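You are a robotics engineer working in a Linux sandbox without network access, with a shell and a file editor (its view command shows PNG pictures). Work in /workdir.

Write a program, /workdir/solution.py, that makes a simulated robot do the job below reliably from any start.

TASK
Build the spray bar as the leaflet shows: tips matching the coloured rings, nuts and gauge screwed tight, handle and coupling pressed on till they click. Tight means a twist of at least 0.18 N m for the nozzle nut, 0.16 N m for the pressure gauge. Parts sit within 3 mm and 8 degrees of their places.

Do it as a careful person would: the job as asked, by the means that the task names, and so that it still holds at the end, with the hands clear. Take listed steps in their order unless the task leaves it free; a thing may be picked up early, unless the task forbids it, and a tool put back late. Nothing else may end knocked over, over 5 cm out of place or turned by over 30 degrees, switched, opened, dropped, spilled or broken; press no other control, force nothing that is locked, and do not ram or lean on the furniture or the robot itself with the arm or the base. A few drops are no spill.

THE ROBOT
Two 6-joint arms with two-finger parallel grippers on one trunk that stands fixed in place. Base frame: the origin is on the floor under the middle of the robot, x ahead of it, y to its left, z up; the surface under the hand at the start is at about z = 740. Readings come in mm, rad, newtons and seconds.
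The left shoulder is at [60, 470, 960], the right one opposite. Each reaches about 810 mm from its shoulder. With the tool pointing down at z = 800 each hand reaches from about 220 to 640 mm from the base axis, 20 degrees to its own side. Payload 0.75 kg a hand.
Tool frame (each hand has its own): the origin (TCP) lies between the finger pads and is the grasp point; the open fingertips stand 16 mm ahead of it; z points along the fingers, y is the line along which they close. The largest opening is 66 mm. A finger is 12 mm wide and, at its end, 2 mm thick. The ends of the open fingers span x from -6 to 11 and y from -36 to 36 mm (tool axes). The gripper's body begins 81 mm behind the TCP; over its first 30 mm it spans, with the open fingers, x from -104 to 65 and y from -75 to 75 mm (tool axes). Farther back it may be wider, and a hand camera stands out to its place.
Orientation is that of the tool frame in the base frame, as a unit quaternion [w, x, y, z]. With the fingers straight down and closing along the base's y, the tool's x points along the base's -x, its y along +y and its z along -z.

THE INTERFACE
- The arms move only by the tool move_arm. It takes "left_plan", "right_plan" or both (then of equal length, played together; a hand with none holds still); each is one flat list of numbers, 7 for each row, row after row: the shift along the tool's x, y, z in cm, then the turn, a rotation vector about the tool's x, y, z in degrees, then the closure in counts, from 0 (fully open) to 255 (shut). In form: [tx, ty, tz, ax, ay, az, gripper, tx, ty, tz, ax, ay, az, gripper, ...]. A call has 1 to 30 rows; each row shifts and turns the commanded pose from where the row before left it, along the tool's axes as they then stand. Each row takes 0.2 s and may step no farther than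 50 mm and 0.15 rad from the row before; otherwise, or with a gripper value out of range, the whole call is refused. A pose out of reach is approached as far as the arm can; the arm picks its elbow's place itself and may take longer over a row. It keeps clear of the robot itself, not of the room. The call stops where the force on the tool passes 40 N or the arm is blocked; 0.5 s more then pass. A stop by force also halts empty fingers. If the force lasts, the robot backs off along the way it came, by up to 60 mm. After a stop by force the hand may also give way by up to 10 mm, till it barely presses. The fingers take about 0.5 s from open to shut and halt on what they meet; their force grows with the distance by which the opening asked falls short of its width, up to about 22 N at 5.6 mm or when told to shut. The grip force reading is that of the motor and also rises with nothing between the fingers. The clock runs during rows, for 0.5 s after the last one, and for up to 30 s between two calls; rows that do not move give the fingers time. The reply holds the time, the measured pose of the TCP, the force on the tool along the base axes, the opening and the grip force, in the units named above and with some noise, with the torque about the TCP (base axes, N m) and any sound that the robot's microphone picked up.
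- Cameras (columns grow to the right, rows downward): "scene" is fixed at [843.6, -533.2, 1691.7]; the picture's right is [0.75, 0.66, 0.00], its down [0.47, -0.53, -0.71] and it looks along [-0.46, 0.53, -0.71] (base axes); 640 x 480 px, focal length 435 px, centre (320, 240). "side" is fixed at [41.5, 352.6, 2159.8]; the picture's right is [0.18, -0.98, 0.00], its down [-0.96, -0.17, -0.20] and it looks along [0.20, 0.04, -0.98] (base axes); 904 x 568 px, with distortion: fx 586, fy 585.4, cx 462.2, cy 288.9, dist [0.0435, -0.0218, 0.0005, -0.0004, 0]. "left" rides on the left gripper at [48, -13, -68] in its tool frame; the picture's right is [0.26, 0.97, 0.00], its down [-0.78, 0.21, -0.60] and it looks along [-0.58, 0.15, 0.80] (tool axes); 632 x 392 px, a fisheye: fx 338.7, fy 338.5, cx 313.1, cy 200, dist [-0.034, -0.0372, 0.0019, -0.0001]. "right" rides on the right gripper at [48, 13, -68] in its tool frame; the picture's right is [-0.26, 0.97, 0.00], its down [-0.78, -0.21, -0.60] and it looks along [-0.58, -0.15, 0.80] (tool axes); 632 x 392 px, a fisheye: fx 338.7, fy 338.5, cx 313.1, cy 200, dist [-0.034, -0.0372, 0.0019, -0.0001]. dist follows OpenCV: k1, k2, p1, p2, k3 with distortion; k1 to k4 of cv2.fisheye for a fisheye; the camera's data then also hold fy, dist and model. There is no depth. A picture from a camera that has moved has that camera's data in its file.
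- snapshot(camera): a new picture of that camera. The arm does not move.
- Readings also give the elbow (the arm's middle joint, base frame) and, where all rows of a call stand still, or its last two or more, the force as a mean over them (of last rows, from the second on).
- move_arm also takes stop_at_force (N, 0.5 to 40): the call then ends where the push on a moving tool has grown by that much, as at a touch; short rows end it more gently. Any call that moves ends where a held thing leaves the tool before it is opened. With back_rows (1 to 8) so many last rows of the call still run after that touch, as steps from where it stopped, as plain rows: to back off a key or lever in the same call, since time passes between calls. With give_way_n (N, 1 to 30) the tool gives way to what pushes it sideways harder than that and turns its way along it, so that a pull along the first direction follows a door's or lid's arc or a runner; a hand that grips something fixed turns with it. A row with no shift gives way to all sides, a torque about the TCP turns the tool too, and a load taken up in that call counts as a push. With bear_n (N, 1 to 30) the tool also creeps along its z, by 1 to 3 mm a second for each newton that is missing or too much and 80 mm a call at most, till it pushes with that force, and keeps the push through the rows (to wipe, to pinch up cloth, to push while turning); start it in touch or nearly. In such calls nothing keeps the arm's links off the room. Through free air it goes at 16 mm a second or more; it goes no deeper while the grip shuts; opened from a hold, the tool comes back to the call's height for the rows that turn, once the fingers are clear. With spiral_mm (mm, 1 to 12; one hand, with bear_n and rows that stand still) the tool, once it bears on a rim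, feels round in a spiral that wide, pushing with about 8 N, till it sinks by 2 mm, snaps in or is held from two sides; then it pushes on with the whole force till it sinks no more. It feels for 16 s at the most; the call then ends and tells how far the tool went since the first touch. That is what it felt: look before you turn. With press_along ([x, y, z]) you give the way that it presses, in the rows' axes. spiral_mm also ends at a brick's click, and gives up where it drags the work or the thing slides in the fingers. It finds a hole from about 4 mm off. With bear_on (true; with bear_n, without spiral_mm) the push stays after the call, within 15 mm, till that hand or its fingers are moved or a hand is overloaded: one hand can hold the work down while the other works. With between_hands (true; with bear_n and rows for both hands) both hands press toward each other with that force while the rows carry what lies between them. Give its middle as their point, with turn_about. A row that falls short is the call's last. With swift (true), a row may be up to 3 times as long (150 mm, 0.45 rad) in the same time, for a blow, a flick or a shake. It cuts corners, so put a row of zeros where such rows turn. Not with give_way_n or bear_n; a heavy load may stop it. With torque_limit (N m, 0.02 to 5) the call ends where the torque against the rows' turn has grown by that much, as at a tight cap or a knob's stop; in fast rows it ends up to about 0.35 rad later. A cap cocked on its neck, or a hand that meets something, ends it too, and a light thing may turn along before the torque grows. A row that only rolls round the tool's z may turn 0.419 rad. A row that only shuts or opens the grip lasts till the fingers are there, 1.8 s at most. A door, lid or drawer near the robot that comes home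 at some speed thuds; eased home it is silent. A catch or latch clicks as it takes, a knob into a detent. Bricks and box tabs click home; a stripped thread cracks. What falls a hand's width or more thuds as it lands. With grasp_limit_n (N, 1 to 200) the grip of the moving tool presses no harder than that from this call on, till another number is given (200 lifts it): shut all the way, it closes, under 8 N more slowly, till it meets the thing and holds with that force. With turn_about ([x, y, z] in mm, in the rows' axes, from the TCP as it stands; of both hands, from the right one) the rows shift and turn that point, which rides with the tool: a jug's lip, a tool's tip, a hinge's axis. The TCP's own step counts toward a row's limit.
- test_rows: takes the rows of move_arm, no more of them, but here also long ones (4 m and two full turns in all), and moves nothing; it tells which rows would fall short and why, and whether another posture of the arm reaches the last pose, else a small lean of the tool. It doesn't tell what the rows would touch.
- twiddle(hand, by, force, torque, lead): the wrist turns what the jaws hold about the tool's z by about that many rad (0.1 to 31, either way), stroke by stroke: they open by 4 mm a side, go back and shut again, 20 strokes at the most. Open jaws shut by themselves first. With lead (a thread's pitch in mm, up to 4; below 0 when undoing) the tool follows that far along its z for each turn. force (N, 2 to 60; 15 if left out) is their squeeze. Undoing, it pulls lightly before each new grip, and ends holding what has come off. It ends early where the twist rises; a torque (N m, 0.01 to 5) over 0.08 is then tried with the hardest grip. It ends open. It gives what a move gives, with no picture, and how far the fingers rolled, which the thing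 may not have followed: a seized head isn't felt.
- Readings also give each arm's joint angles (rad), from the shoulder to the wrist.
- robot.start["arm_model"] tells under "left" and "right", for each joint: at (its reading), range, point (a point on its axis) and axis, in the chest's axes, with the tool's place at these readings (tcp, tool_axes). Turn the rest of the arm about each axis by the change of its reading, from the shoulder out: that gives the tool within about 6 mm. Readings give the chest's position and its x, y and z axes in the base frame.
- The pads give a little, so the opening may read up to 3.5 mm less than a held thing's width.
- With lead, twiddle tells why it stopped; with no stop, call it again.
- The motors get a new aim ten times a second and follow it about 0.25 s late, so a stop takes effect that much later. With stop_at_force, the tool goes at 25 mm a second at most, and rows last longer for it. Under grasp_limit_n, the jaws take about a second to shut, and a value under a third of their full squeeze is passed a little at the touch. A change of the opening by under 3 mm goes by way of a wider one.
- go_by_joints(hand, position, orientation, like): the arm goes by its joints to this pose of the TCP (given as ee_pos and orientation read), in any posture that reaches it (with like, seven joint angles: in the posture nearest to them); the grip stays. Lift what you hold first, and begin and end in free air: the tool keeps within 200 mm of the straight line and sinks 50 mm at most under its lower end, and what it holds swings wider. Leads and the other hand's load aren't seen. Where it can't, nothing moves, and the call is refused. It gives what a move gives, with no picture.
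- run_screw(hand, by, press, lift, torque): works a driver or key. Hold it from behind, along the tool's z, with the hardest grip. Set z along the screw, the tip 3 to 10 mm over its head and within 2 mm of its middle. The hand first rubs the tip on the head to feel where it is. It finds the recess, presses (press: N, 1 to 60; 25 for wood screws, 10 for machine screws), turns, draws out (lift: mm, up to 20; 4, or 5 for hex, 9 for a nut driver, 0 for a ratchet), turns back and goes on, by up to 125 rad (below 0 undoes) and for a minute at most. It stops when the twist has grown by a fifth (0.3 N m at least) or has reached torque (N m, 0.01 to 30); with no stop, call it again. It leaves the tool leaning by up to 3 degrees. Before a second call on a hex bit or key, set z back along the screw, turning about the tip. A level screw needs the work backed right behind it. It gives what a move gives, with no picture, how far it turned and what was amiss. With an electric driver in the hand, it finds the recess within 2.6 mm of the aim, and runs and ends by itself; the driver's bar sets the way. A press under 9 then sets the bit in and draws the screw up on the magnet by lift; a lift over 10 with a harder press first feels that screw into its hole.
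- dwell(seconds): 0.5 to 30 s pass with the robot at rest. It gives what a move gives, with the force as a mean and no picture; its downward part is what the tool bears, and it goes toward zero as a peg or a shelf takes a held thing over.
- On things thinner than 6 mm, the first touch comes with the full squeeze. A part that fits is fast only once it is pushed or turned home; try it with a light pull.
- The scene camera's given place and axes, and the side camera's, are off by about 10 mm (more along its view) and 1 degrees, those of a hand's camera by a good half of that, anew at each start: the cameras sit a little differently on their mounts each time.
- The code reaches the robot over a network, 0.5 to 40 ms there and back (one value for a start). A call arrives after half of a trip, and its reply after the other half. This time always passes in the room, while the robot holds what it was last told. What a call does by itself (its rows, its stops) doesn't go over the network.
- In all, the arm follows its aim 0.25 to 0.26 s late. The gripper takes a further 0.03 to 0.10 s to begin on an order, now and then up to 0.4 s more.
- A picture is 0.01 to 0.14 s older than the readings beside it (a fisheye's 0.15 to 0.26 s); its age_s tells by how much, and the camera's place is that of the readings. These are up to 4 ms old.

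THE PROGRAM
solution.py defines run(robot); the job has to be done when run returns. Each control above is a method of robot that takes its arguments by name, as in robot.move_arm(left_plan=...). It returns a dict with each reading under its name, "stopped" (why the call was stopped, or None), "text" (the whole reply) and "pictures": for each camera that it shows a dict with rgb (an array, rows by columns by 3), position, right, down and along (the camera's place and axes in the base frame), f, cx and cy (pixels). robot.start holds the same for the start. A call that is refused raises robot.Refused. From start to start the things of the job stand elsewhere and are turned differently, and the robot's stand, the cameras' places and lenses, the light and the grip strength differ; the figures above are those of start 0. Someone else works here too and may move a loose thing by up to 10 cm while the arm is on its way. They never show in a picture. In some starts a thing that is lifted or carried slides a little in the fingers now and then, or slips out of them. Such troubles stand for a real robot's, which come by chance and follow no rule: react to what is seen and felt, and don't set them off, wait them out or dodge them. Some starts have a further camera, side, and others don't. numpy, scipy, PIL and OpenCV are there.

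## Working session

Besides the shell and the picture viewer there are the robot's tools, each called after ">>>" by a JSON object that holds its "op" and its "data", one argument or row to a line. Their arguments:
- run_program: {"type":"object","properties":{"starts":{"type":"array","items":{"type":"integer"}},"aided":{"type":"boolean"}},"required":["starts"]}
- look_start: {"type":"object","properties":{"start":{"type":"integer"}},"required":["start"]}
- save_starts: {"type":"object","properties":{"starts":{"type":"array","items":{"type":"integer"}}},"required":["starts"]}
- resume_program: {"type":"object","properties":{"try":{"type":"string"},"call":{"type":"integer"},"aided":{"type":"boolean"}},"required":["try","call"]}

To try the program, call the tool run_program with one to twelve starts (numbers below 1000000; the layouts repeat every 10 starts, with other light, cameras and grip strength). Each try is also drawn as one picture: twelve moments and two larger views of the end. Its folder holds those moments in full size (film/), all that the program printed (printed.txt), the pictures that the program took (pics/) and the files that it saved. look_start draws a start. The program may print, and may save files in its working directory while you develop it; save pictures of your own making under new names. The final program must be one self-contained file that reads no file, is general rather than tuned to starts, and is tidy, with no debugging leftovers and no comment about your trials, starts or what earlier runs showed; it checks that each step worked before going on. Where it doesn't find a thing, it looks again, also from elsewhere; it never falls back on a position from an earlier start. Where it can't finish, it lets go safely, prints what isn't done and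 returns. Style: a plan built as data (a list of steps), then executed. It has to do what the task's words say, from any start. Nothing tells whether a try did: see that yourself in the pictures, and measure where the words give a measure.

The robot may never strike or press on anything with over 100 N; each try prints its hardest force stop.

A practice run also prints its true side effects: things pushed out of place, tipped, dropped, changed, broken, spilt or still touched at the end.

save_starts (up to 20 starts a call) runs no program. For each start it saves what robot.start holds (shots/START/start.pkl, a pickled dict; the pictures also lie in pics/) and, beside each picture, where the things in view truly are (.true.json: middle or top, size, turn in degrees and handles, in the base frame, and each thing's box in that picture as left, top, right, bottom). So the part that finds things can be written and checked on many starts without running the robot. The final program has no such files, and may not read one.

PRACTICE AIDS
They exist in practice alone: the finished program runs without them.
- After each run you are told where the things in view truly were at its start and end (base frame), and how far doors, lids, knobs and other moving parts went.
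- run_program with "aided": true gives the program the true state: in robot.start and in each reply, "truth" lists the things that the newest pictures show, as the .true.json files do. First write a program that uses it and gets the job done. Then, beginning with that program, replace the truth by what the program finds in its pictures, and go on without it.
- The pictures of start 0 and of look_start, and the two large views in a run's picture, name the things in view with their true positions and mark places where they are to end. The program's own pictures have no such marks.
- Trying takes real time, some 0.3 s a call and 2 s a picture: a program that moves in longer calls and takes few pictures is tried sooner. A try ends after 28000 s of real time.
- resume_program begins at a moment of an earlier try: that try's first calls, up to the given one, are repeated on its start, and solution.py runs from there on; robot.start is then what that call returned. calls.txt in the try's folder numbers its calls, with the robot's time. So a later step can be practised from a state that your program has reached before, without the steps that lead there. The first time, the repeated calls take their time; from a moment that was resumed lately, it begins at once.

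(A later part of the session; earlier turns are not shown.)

View /workdir/v/sheet0.png

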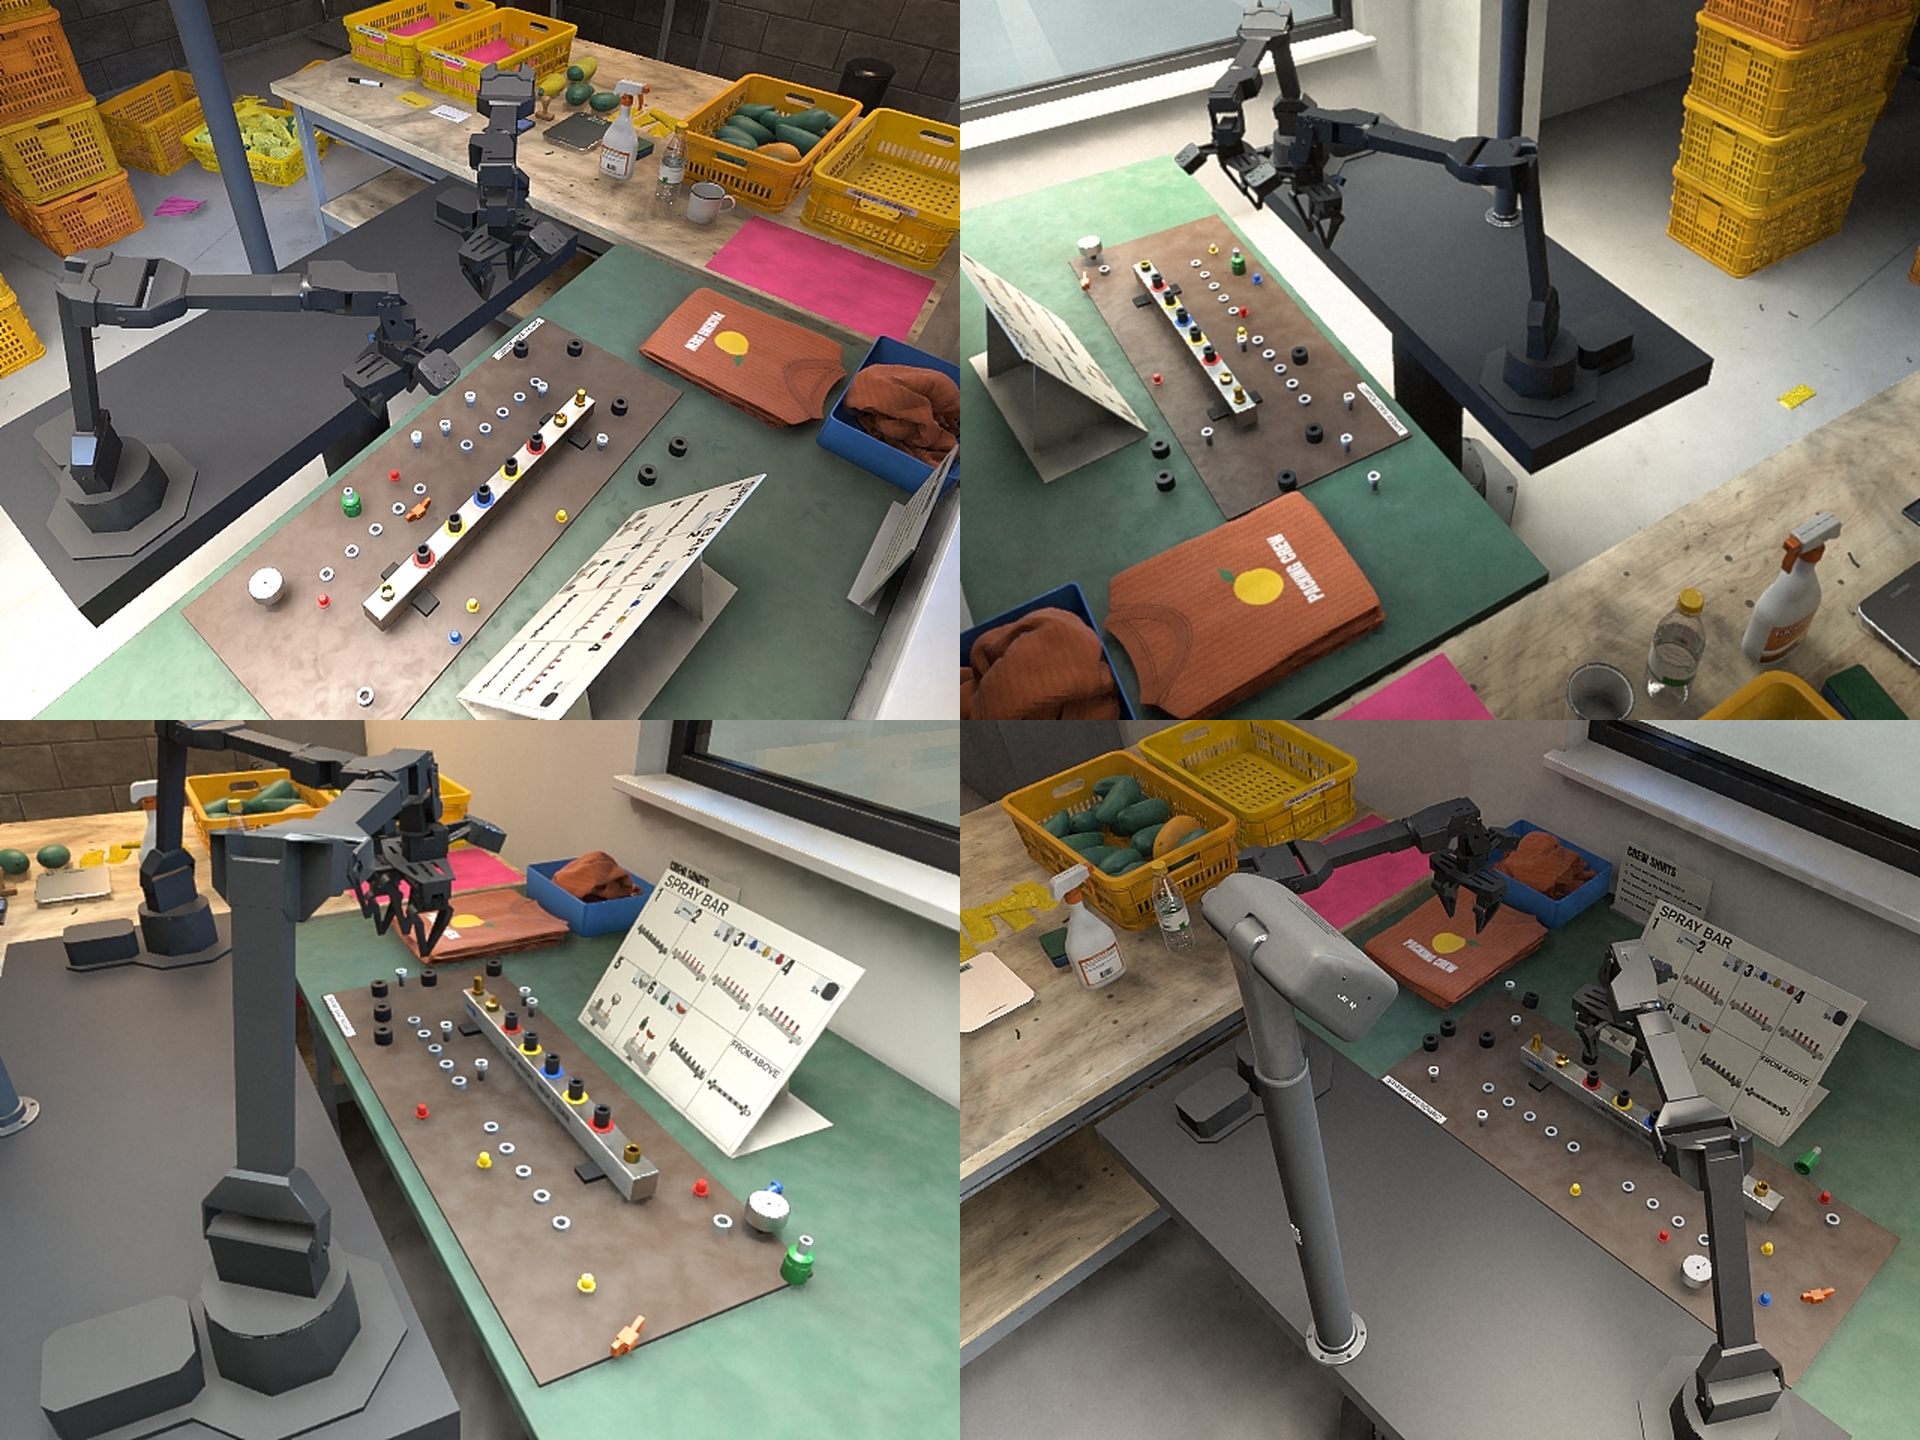

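View /workdir/v/sheet1.png

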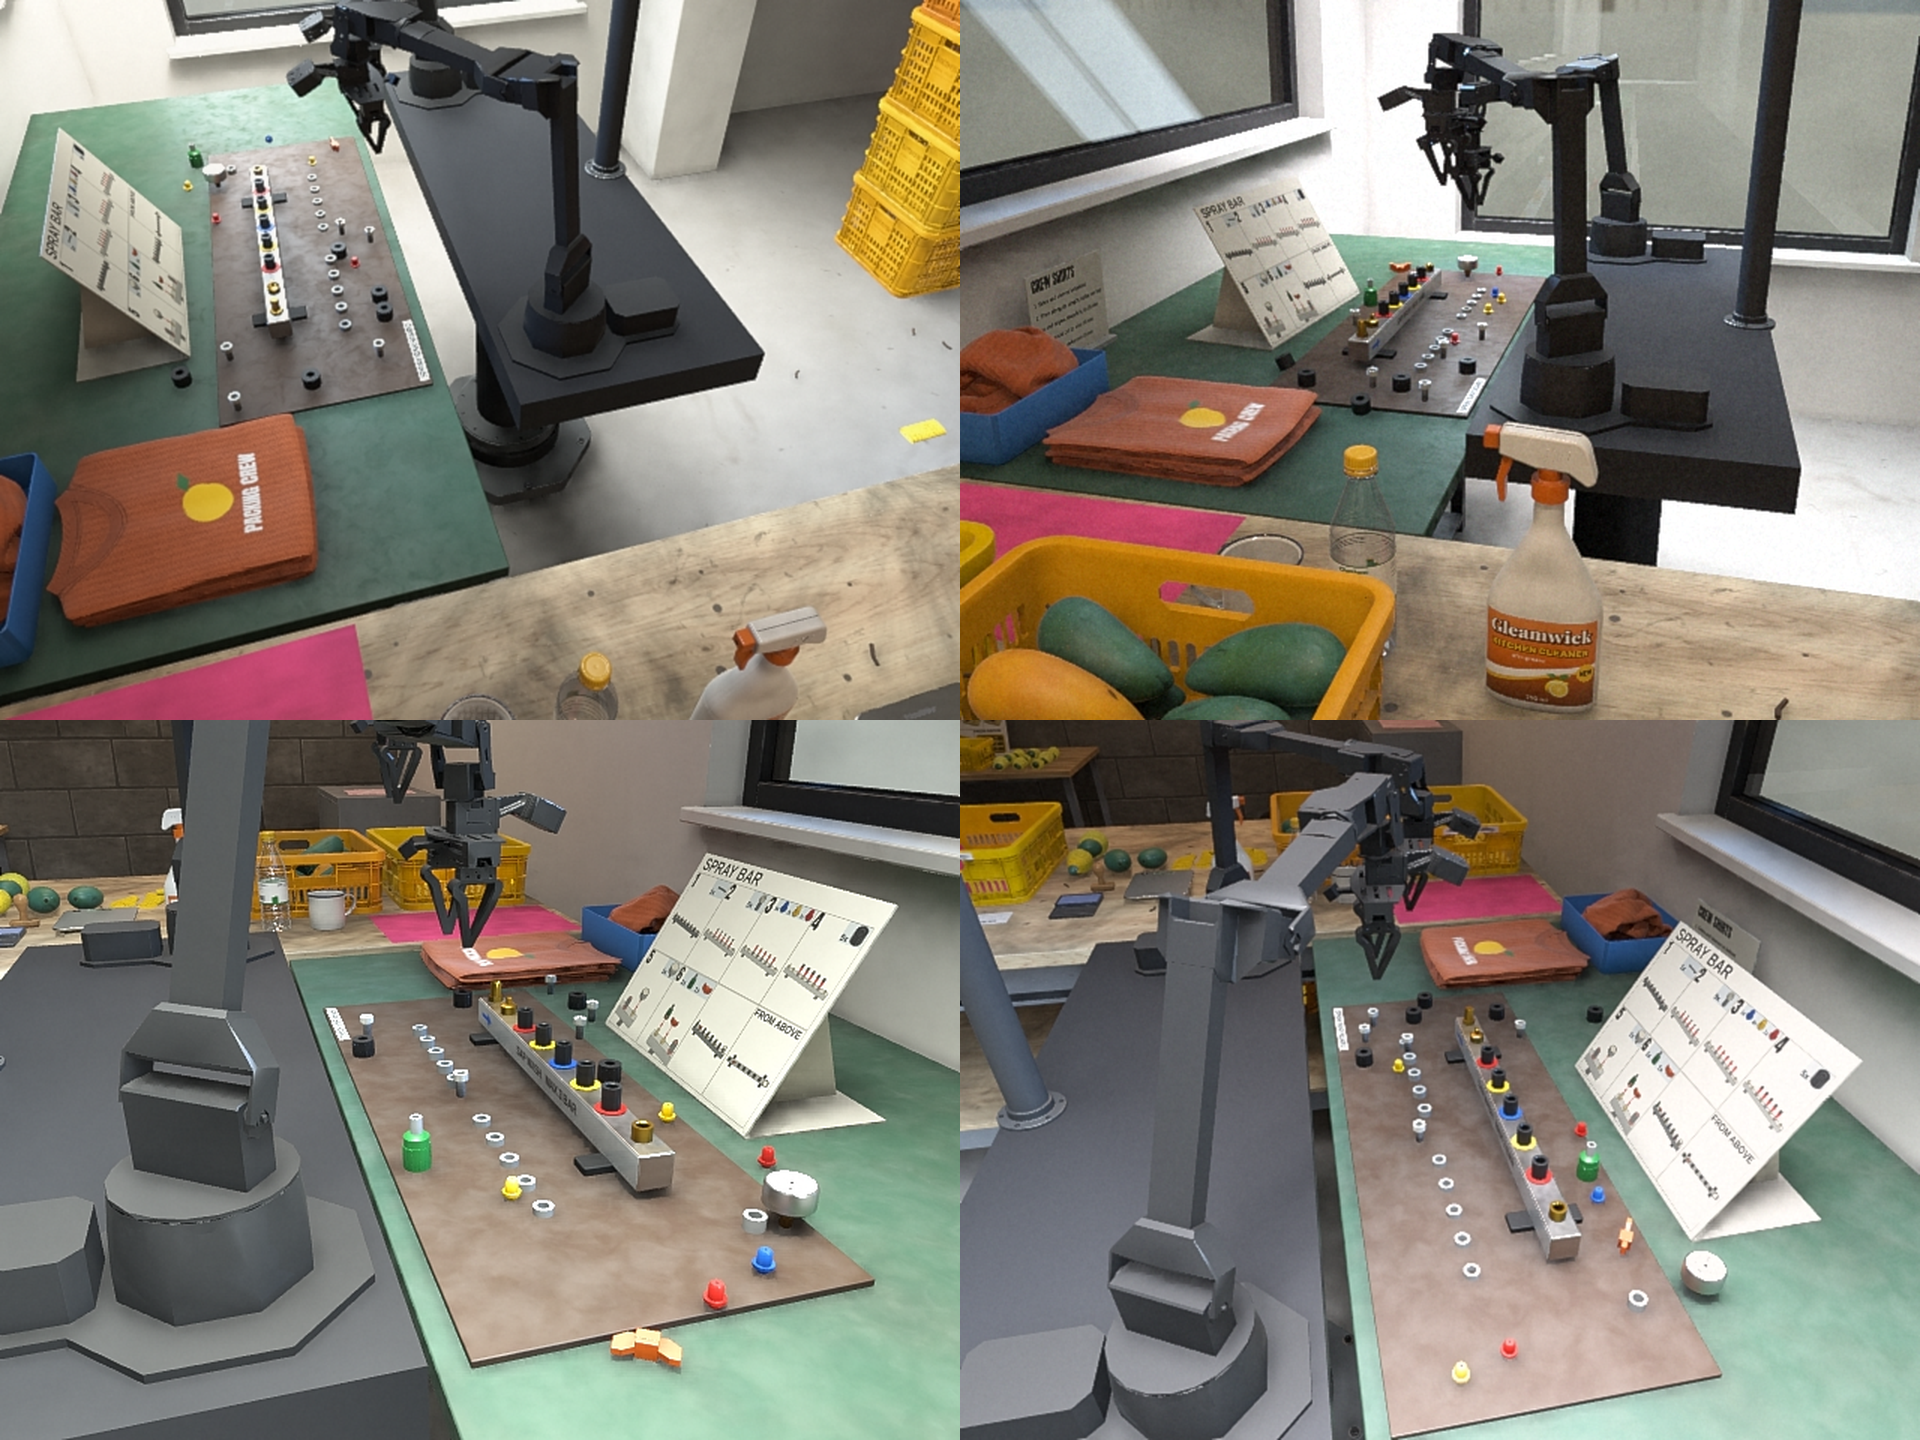

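View /workdir/v/sheet2.png

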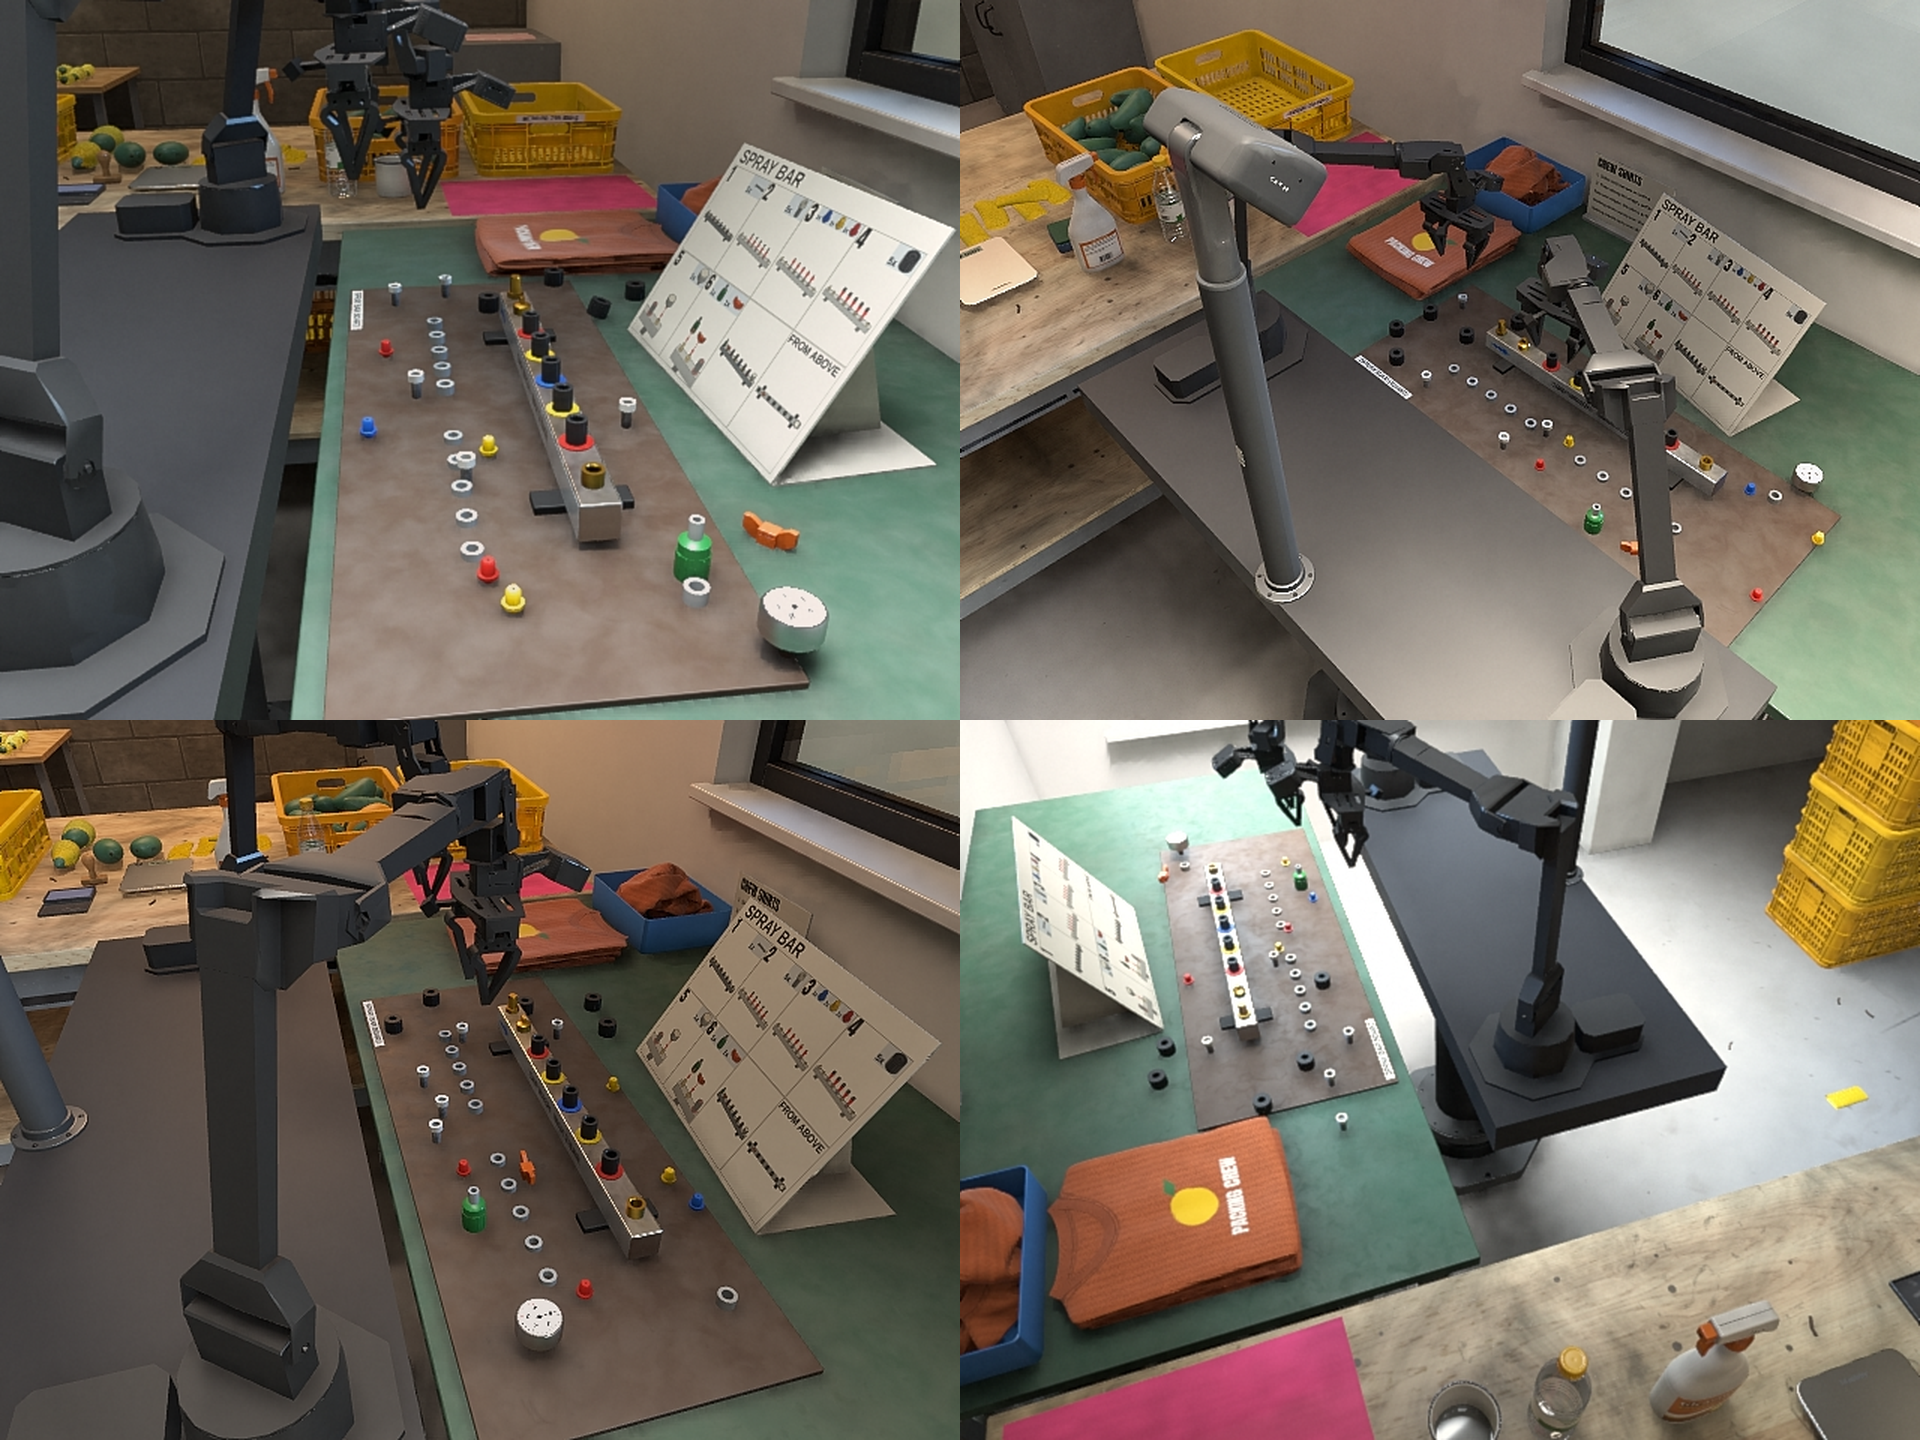

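```bash
cd /workdir && cat > truth.py <<'E'
import json,glob
def truth(s):
    out={}
    for f in glob.glob(f'/workdir/shots/{s}/pics/*.true.json'):
        for t in json.load(open(f))['things']:
            out[(t['name'],tuple(t['centre']))]=t
    return sorted(out.values(),key=lambda t:(t['name'],t['centre'][1]))
E
python3 - <<'E'
from truth import truth
for s in range(11):
    T=truth(s)
    print(s,len(T))
    names=sorted(set(t['name'] for t in T))
    for n in names:
        print('   ',n,' '.join(f"({t['centre'][0]:.0f},{t['centre'][1]:.0f},{t['centre'][2]:.0f}{' T%d'%t['tilt'] if t['tilt'] else ''})" for t in T if t['name']==n))
E
```

```text
0 16
    blue spray tip (574,-271,759)
    nozzle nut (639,164,752) (649,256,752) (517,264,760) (274,265,760) (358,342,760)
    nozzle strainer (283,-54,764) (304,0,764) (292,83,764) (542,161,764) (382,194,764)
    pressure gauge (317,-405,771)
    red spray tip (387,-360,759) (304,-131,759)
    yellow spray tip (562,-218,759) (574,-7,759)
1 16
    blue spray tip (318,-190,759)
    nozzle nut (357,95,760) (675,178,752) (695,256,752) (432,302,760) (523,378,760)
    nozzle strainer (438,7,764) (596,213,764) (342,270,764) (398,362,764) (399,459,756)
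    pressure gauge (589,-481,771)
    red spray tip (392,-97,759) (616,7,759)
    yellow spray tip (353,-351,759) (423,-35,759)
2 16
    blue spray tip (696,-431,748 T105)
    nozzle nut (338,128,760) (361,205,760) (622,292,760) (384,296,760) (486,301,760)
    nozzle strainer (445,-44,764) (438,88,764) (612,107,764) (619,149,764) (434,313,764)
    pressure gauge (628,-483,771)
    red spray tip (599,-400,759) (324,-102,759)
    yellow spray tip (383,-476,759) (363,-239,759)
3 16
    blue spray tip (325,-406,759)
    nozzle nut (557,121,760) (450,300,760) (601,313,757 T21) (364,375,760) (419,379,760)
    nozzle strainer (284,162,764) (631,204,756) (518,283,764) (301,304,764) (596,367,756)
    pressure gauge (278,-305,771)
    red spray tip (567,-379,759) (311,-224,759)
    yellow spray tip (409,-361,759) (283,-60,759)
4 16
    blue spray tip (489,-501,748 T105)
    nozzle nut (385,34,760) (329,195,760) (329,249,760) (698,313,752) (481,387,760)
    nozzle strainer (369,-41,764) (315,4,764) (615,286,764) (356,350,764) (607,412,764)
    pressure gauge (618,-307,771)
    red spray tip (625,-156,759) (359,81,759)
    yellow spray tip (396,-342,759) (686,-323,751)
5 16
    blue spray tip (317,-346,759)
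    nozzle nut (273,144,760) (599,196,758 T25) (363,256,760) (527,274,760) (403,355,756 T17)
    nozzle strainer (554,-69,764) (285,-41,764) (332,83,764) (414,257,764) (312,295,764)
    pressure gauge (416,-510,771)
    red spray tip (345,-543,759) (329,2,759)
    yellow spray tip (294,-299,759) (306,-212,759)
6 16
    blue spray tip (503,-473,759)
    nozzle nut (556,-39,760) (259,150,760) (503,270,760) (647,289,752) (457,332,760)
    nozzle strainer (353,-34,764) (581,123,764) (642,216,756) (277,223,764) (632,377,756)
    pressure gauge (566,-415,771)
    red spray tip (438,-503,759) (626,-296,751)
    yellow spray tip (334,-294,759) (568,-177,759)
7 16
    blue spray tip (554,-238,759)
    nozzle nut (275,169,760) (744,251,752) (550,285,760) (386,302,760) (418,358,760)
    nozzle strainer (335,-63,764) (357,193,764) (573,202,764) (284,241,764) (306,298,764)
    pressure gauge (621,-399,763)
    red spray tip (370,-443,759) (583,-98,759)
    yellow spray tip (312,-461,759) (331,129,759)
8 16
    blue spray tip (261,-98,759)
    nozzle nut (604,237,756 T18) (441,269,760) (738,305,752) (680,311,752) (560,371,760)
    nozzle strainer (361,-209,764) (554,-112,764) (319,-8,764) (301,308,764) (380,335,764)
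    pressure gauge (584,-480,771)
    red spray tip (365,-365,759) (284,118,759)
    yellow spray tip (381,-405,759) (390,-157,759)
9 16
    blue spray tip (517,-372,759)
    nozzle nut (555,218,760) (444,263,760) (293,315,760) (441,372,760) (351,381,760)
    nozzle strainer (360,-33,764) (279,1,764) (287,219,764) (660,222,756) (512,344,764)
    pressure gauge (600,-431,763)
    red spray tip (338,-494,759) (290,-79,759)
    yellow spray tip (508,-507,759) (371,-79,759)
10 16
    blue spray tip (574,-271,759)
    nozzle nut (639,164,752) (649,256,752) (517,264,760) (274,265,760) (358,342,760)
    nozzle strainer (283,-54,764) (304,0,764) (292,83,764) (542,161,764) (382,194,764)
    pressure gauge (317,-405,771)
    red spray tip (387,-360,759) (304,-131,759)
    yellow spray tip (562,-218,759) (574,-7,759)
```

>>> {"op": "look_start", "data": {
  "start": 8
}}

```text
time: 0.0
left_ee_pos: [337.7, 99.0, 982.2]
left_orientation: [-0.006, 0.003, 1.0, 0.006]
left_force: [0.8, 0.4, -0.1]
left_torque: [0.03, -0.02, -0.02]
left_width: 65.9
left_gripper_force: 0.0
left_joint angles: [0.927, 0.387, 0.0, 1.293, 0.003, 1.477, 0.922]
left_elbow: [161.0, 335.1, 1214.9]
right_ee_pos: [271.9, -96.2, 1061.6]
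right_orientation: [-0.004, -0.002, 1.0, -0.007]
right_force: [-0.4, 0.6, 1.0]
right_torque: [0.02, 0.0, -0.01]
right_width: 65.9
right_gripper_force: 0.1
right_joint angles: [1.054, 0.258, 0.0, 1.225, 0.002, 1.676, 1.049]
right_elbow: [125.8, -352.9, 1234.9]
chest position: [-0.0, -0.1, 960.1]
chest axes: [[1.0, -0.0004, 0.0], [0.0004, 1.0, 0.0], [0.0, 0.0, 1.0]]
pictures: runs/002_start8/pics/000_scene.png, runs/002_start8/pics/000_right.png, runs/002_start8/pics/000_left.png, runs/002_start8/pics/000_side.png
```

```bash
cd /workdir && python3 - <<'E'
from PIL import Image
W=Image.new('RGB',(1600,1200))
W.paste(Image.open('shots/2/pics/000_scene.png').crop((440,280,600,430)).resize((800,750),Image.LANCZOS),(0,0))
W.paste(Image.open('shots/12/pics/000_scene.png').resize((800,600),Image.LANCZOS),(800,0))
W.paste(Image.open('shots/14/pics/000_scene.png').resize((800,600),Image.LANCZOS),(800,600))
W.save('v/a.png')
W=Image.new('RGB',(1808,1136))
for i,s in enumerate([2,4,3,6]):
    im=Image.open(f'shots/{s}/pics/000_side.png'); print(im.size)
    W.paste(im,((i%2)*904,(i//2)*568))
W.save('v/b.png')
E
```

```text
(904, 568)
(904, 568)
(904, 568)
(904, 568)
```

View /workdir/v/a.png

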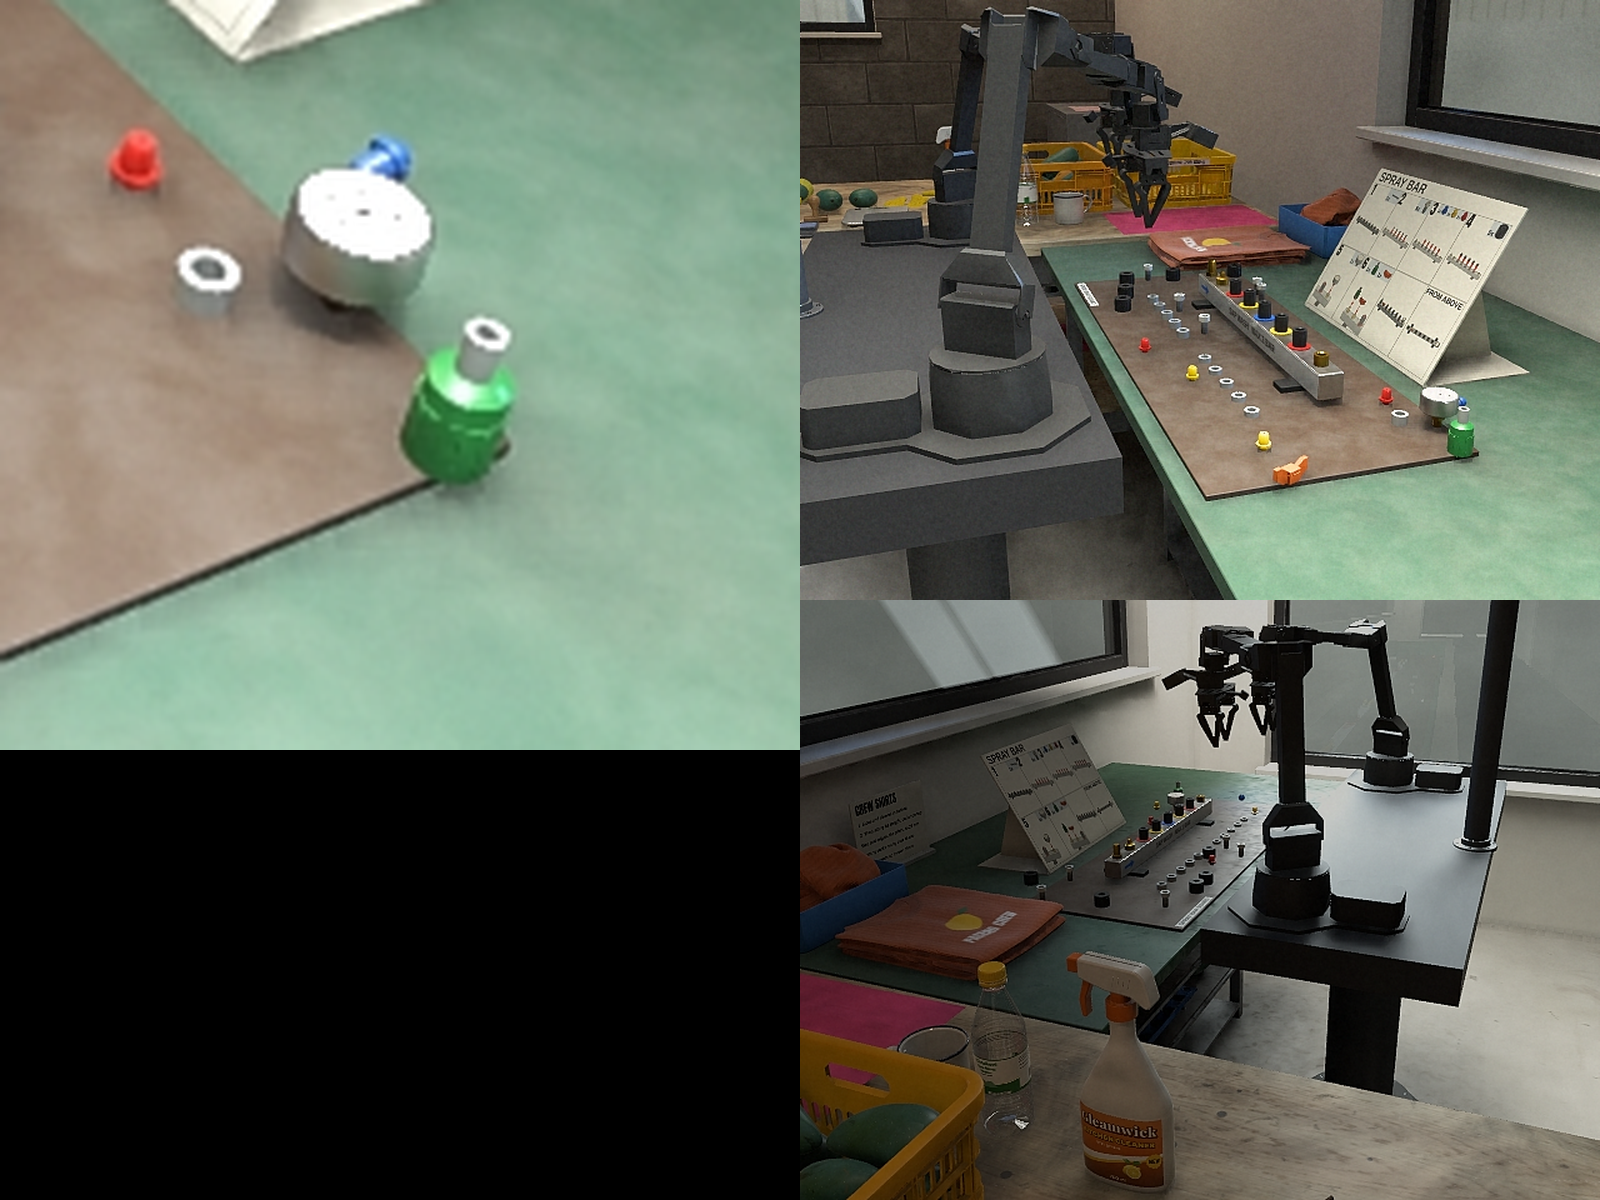

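View /workdir/v/b.png

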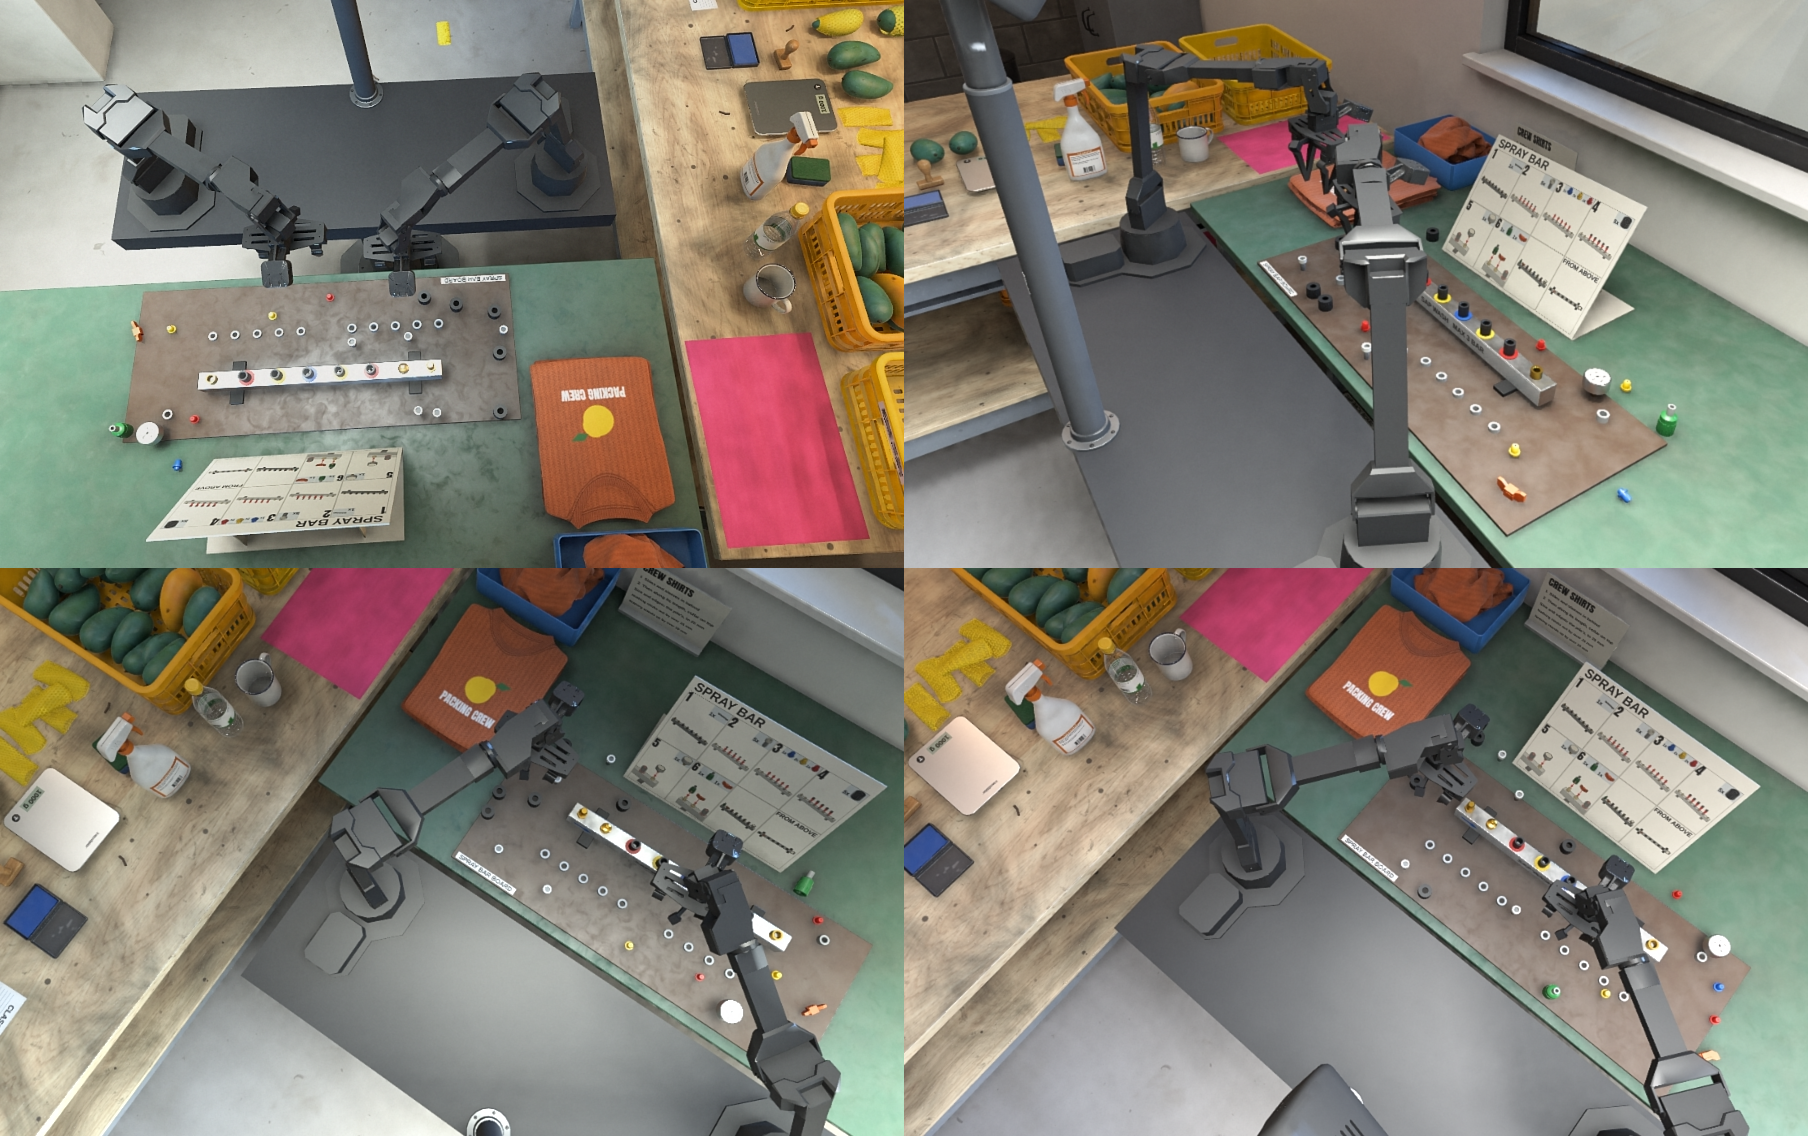

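```bash
cd /workdir && cat > solution.py <<'E'
import numpy as np, time, pickle, os, sys
from scipy.spatial.transform import Rotation as Rot
def q2R(q): return Rot.from_quat([q[1],q[2],q[3],q[0]]).as_matrix()
DOWN=np.diag([-1.,1,-1])
def run(robot):
    print(os.getcwd(), sys.version, os.cpu_count(), [a for a in dir(robot) if not a.startswith('_')])
    st={'r':robot.start}
    print(robot.start.keys())
    cmd={h:(np.array(robot.start[h+'_ee_pos']),q2R(robot.start[h+'_orientation'])) for h in('left','right')}
    def go(h,p,R,g=0,step=30,**kw):
        p0,R0=cmd[h]; p=np.array(p,float)
        rv=Rot.from_matrix(R0.T@R).as_rotvec()
        n=int(max(1,np.ceil(np.linalg.norm(p-p0)/step),np.ceil(np.linalg.norm(rv)/0.14)))
        rows=[];Rc=R0
        for i in range(n):
            rows+=list(Rc.T@(p-p0)/n/10)+list(np.degrees(rv/n))+[g]
            Rc=Rc@Rot.from_rotvec(rv/n).as_matrix()
        t=time.time()
        r=robot.move_arm(**{h+'_plan':[float(x) for x in rows]},**kw)
        cmd[h]=(p,R)
        print(h,'cmd',p,'err',np.round(np.array(r[h+'_ee_pos'])-p,1),np.round(np.degrees(Rot.from_matrix(q2R(r[h+'_orientation'])@R.T).as_rotvec()),2),'F',r[h+'_force'],r['stopped'],list(r['pictures']),'t',r['time'],round(time.time()-t,2))
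        return r
    def snap(h):
        t=time.time(); r=robot.snapshot(camera=h); print('snap',round(time.time()-t,2),list(r.keys()) if not st.get('k') else '', r.get('time')); st['k']=1
        return r
    r=go('right',[400,-150,950],DOWN); print(r['text']); print(r.keys())
    r=snap('right'); print(r['text']); print(r.get('truth'))
    go('right',[400,-150,950],DOWN)
    for i in range(1,7): go('right',[400+i,-150,950],DOWN)
    for i in range(5,-1,-1): go('right',[400+i,-150,950],DOWN)
    for i in range(1,7): go('right',[400,-150,950+i],DOWN)
    for i in range(5,-1,-1): go('right',[400,-150,950+i],DOWN)
    go('right',[480,-120,890],DOWN); snap('right')
    go('right',[480,-250,870],DOWN); snap('right')
    go('right',[320,-400,850],DOWN); snap('right')
    go('right',[304,-131,850],DOWN);
    go('right',[304,-131,805],DOWN); snap('right')
    go('right',[283,-54,820],DOWN); snap('right')
    go('right',[380,-190,815],DOWN); snap('right')
    go('right',[310,-250,850],DOWN); snap('right')
    go('right',[330,-300,1000],DOWN); snap('right')
    go('left',[480,180,880],DOWN); snap('left')
    go('left',[358,342,880],DOWN);
    go('left',[358,342,810],DOWN); snap('left')
    go('left',[358,342,810],DOWN,255); snap('left')
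    go('left',[358,342,1000],DOWN,0); snap('left')
E
```

```text
(no output)
```

>>> {"op": "run_program", "data": {
  "starts": [0],
  "aided": true
}}

```text
start 0: the program ran to its end; ended at 41 s after 53 calls; force stops 0; side effects: none; picture: runs/003_start0/film.png
truly, at the start (base frame, mm): nozzle strainer middle [283.0, -54.0, 764.0], turned 147.0 degrees; red spray tip middle [304.0, -131.0, 759.0], turned 51.0 degrees; nozzle strainer middle [382.0, 194.0, 764.0], turned -36.0 degrees; yellow spray tip middle [574.0, -7.0, 759.0], turned 126.0 degrees; nozzle strainer middle [304.0, 0.0, 764.0], turned -163.0 degrees; blue spray tip middle [574.0, -271.0, 759.0], turned 57.0 degrees; nozzle strainer middle [542.0, 161.0, 764.0], turned -89.0 degrees; yellow spray tip middle [562.0, -218.0, 759.0], turned 41.0 degrees; nozzle strainer middle [292.0, 83.0, 764.0], turned -167.0 degrees; red spray tip middle [387.0, -360.0, 759.0], turned 129.0 degrees; nozzle nut middle [358.0, 342.0, 760.0], turned -151.0 degrees; nozzle nut middle [517.0, 264.0, 760.0], turned 13.0 degrees; nozzle nut middle [649.0, 256.0, 752.0], turned -41.0 degrees; nozzle nut middle [274.0, 265.0, 760.0], turned -24.0 degrees; nozzle nut middle [639.0, 164.0, 752.0], turned 27.0 degrees; pressure gauge middle [317.0, -405.0, 771.0], turned 141.0 degrees
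truly, at the end (base frame, mm): nozzle strainer middle [283.0, -54.0, 764.0], turned 147.0 degrees; red spray tip middle [304.0, -131.0, 759.0], turned 51.0 degrees; nozzle strainer middle [382.0, 194.0, 764.0], turned -36.0 degrees; yellow spray tip middle [574.0, -7.0, 759.0], turned 126.0 degrees; nozzle strainer middle [304.0, 0.0, 764.0], turned -163.0 degrees; blue spray tip middle [574.0, -271.0, 759.0], turned 57.0 degrees; nozzle strainer middle [542.0, 161.0, 764.0], turned -89.0 degrees; yellow spray tip middle [562.0, -218.0, 759.0], turned 41.0 degrees; nozzle strainer middle [292.0, 83.0, 764.0], turned -167.0 degrees; red spray tip middle [387.0, -360.0, 759.0], turned 129.0 degrees; nozzle nut middle [358.0, 342.0, 760.0], turned -151.0 degrees; nozzle nut middle [517.0, 264.0, 760.0], turned 13.0 degrees; nozzle nut middle [649.0, 256.0, 752.0], turned -41.0 degrees; nozzle nut middle [274.0, 265.0, 760.0], turned -24.0 degrees; nozzle nut middle [639.0, 164.0, 752.0], turned 27.0 degrees; pressure gauge middle [317.0, -405.0, 771.0], turned 141.0 degrees
, -3.7] None [] t 14.0 0.6
right cmd [ 400. -150.  956.] err [ 0.7 -1.1 -5.6] [-0.34  0.34  0.  ] F [0.6, 0.3, -3.6] None [] t 14.7 0.63
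right cmd [ 400. -150.  955.] err [ 0.5 -0.8 -4.4] [-0.34  0.23  0.  ] F [2.5, 2.7, -1.6] None [] t 15.4 0.61
right cmd [ 400. -150.  954.] err [ 0.5 -0.8 -3.4] [-0.34  0.23  0.  ] F [4.9, 4.1, 0.1] None [] t 16.1 0.57
right cmd [ 400. -150.  953.] err [ 0.5 -0.8 -2.4] [-0.34  0.23  0.  ] F [7.0, 5.6, 2.0] None [] t 16.8 0.58
right cmd [ 400. -150.  952.] err [ 0.8 -0.4 -1.4] [-0.23  0.23  0.  ] F [6.9, 6.5, 2.7] None [] t 17.5 1.12
right cmd [ 400. -150.  951.] err [ 1.3  0.  -0.6] [-0.11  0.11  0.  ] F [5.9, 5.4, 2.8] None [] t 18.2 0.47
right cmd [ 400. -150.  950.] err [ 0.8 -0.2 -0.5] [-0.11  0.11  0.  ] F [4.5, 5.0, 1.9] None [] t 19.1 0.61
right cmd [ 480. -120.  890.] err [-1.7 -0.2  1.1] [ 0.   -0.11  0.11] F [-14.4, -11.6, -1.7] None [] t 20.5 1.22
snap 1.46  None
right cmd [ 480. -250.  870.] err [-1.  -0.5 -9.5] [-0.34  1.03 -0.11] F [13.8, 7.6, -1.6] None [] t 22.0 1.18
snap 1.59  None
right cmd [ 320. -400.  850.] err [ 0.6  4.4 -0.8] [0.46 0.34 0.11] F [8.8, 2.1, -3.0] None [] t 24.1 1.48
snap 1.68  None
right cmd [ 304. -131.  850.] err [-1.  -2.5  3.3] [0.23 0.   0.11] F [-6.6, -8.6, 0.1] None [] t 26.4 1.89
right cmd [ 304. -131.  805.] err [2.6 2.7 6.8] [ 0.46 -0.34  0.11] F [1.5, 2.4, 4.0] None [] t 27.3 0.75
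snap 2.0  None
right cmd [283. -54. 820.] err [ 0.1 -0.5  2.2] [ 0.11 -0.11  0.11] F [-5.7, -10.0, 1.1] None [] t 28.5 1.07
snap 1.54  None
right cmd [ 380. -190.  815.] err [-0.1 -1.  -6.6] [-0.57  0.8  -0.11] F [11.1, 7.7, -4.2] None [] t 30.2 1.37
snap 1.35  None
right cmd [ 310. -250.  850.] err [ 2.3  1.2 -3. ] [-0.23  0.46 -0.11] F [7.2, 6.6, -3.5] None [] t 31.5 1.22
snap 1.43  None
right cmd [ 330. -300. 1000.] err [-2.5 -1.8 -7. ] [-0.34  0.92  0.  ] F [1.0, 1.6, -6.3] None [] t 33.2 1.3
snap 1.58  None
left cmd [480. 180. 880.] err [-4.   0.8  2.3] [0.23 0.46 0.34] F [-10.7, 7.1, -0.4] None [] t 35.4 1.58
snap 1.46  None
left cmd [358. 342. 880.] err [-1.3 -3.1 -1.1] [-0.34  0.57  0.11] F [7.9, -4.7, -1.9] None [] t 37.3 1.8
left cmd [358. 342. 810.] err [ 2.  -5.2  4.3] [-0.8  -0.34  0.23] F [2.1, -0.1, 3.7] None [] t 38.4 0.76
snap 1.82  None
left cmd [358. 342. 810.] err [ 1.2 -5.   2.6] [-0.8  -0.23  0.23] F [-2.7, 0.4, 1.3] None [] t 39.5 0.74
snap 1.2  None
left cmd [ 358.  342. 1000.] err [-1.8 -1.8 -5.9] [-0.23  1.03 -0.23] F [0.9, -0.3, -5.6] None [] t 41.4 1.42
snap 1.49  None
```

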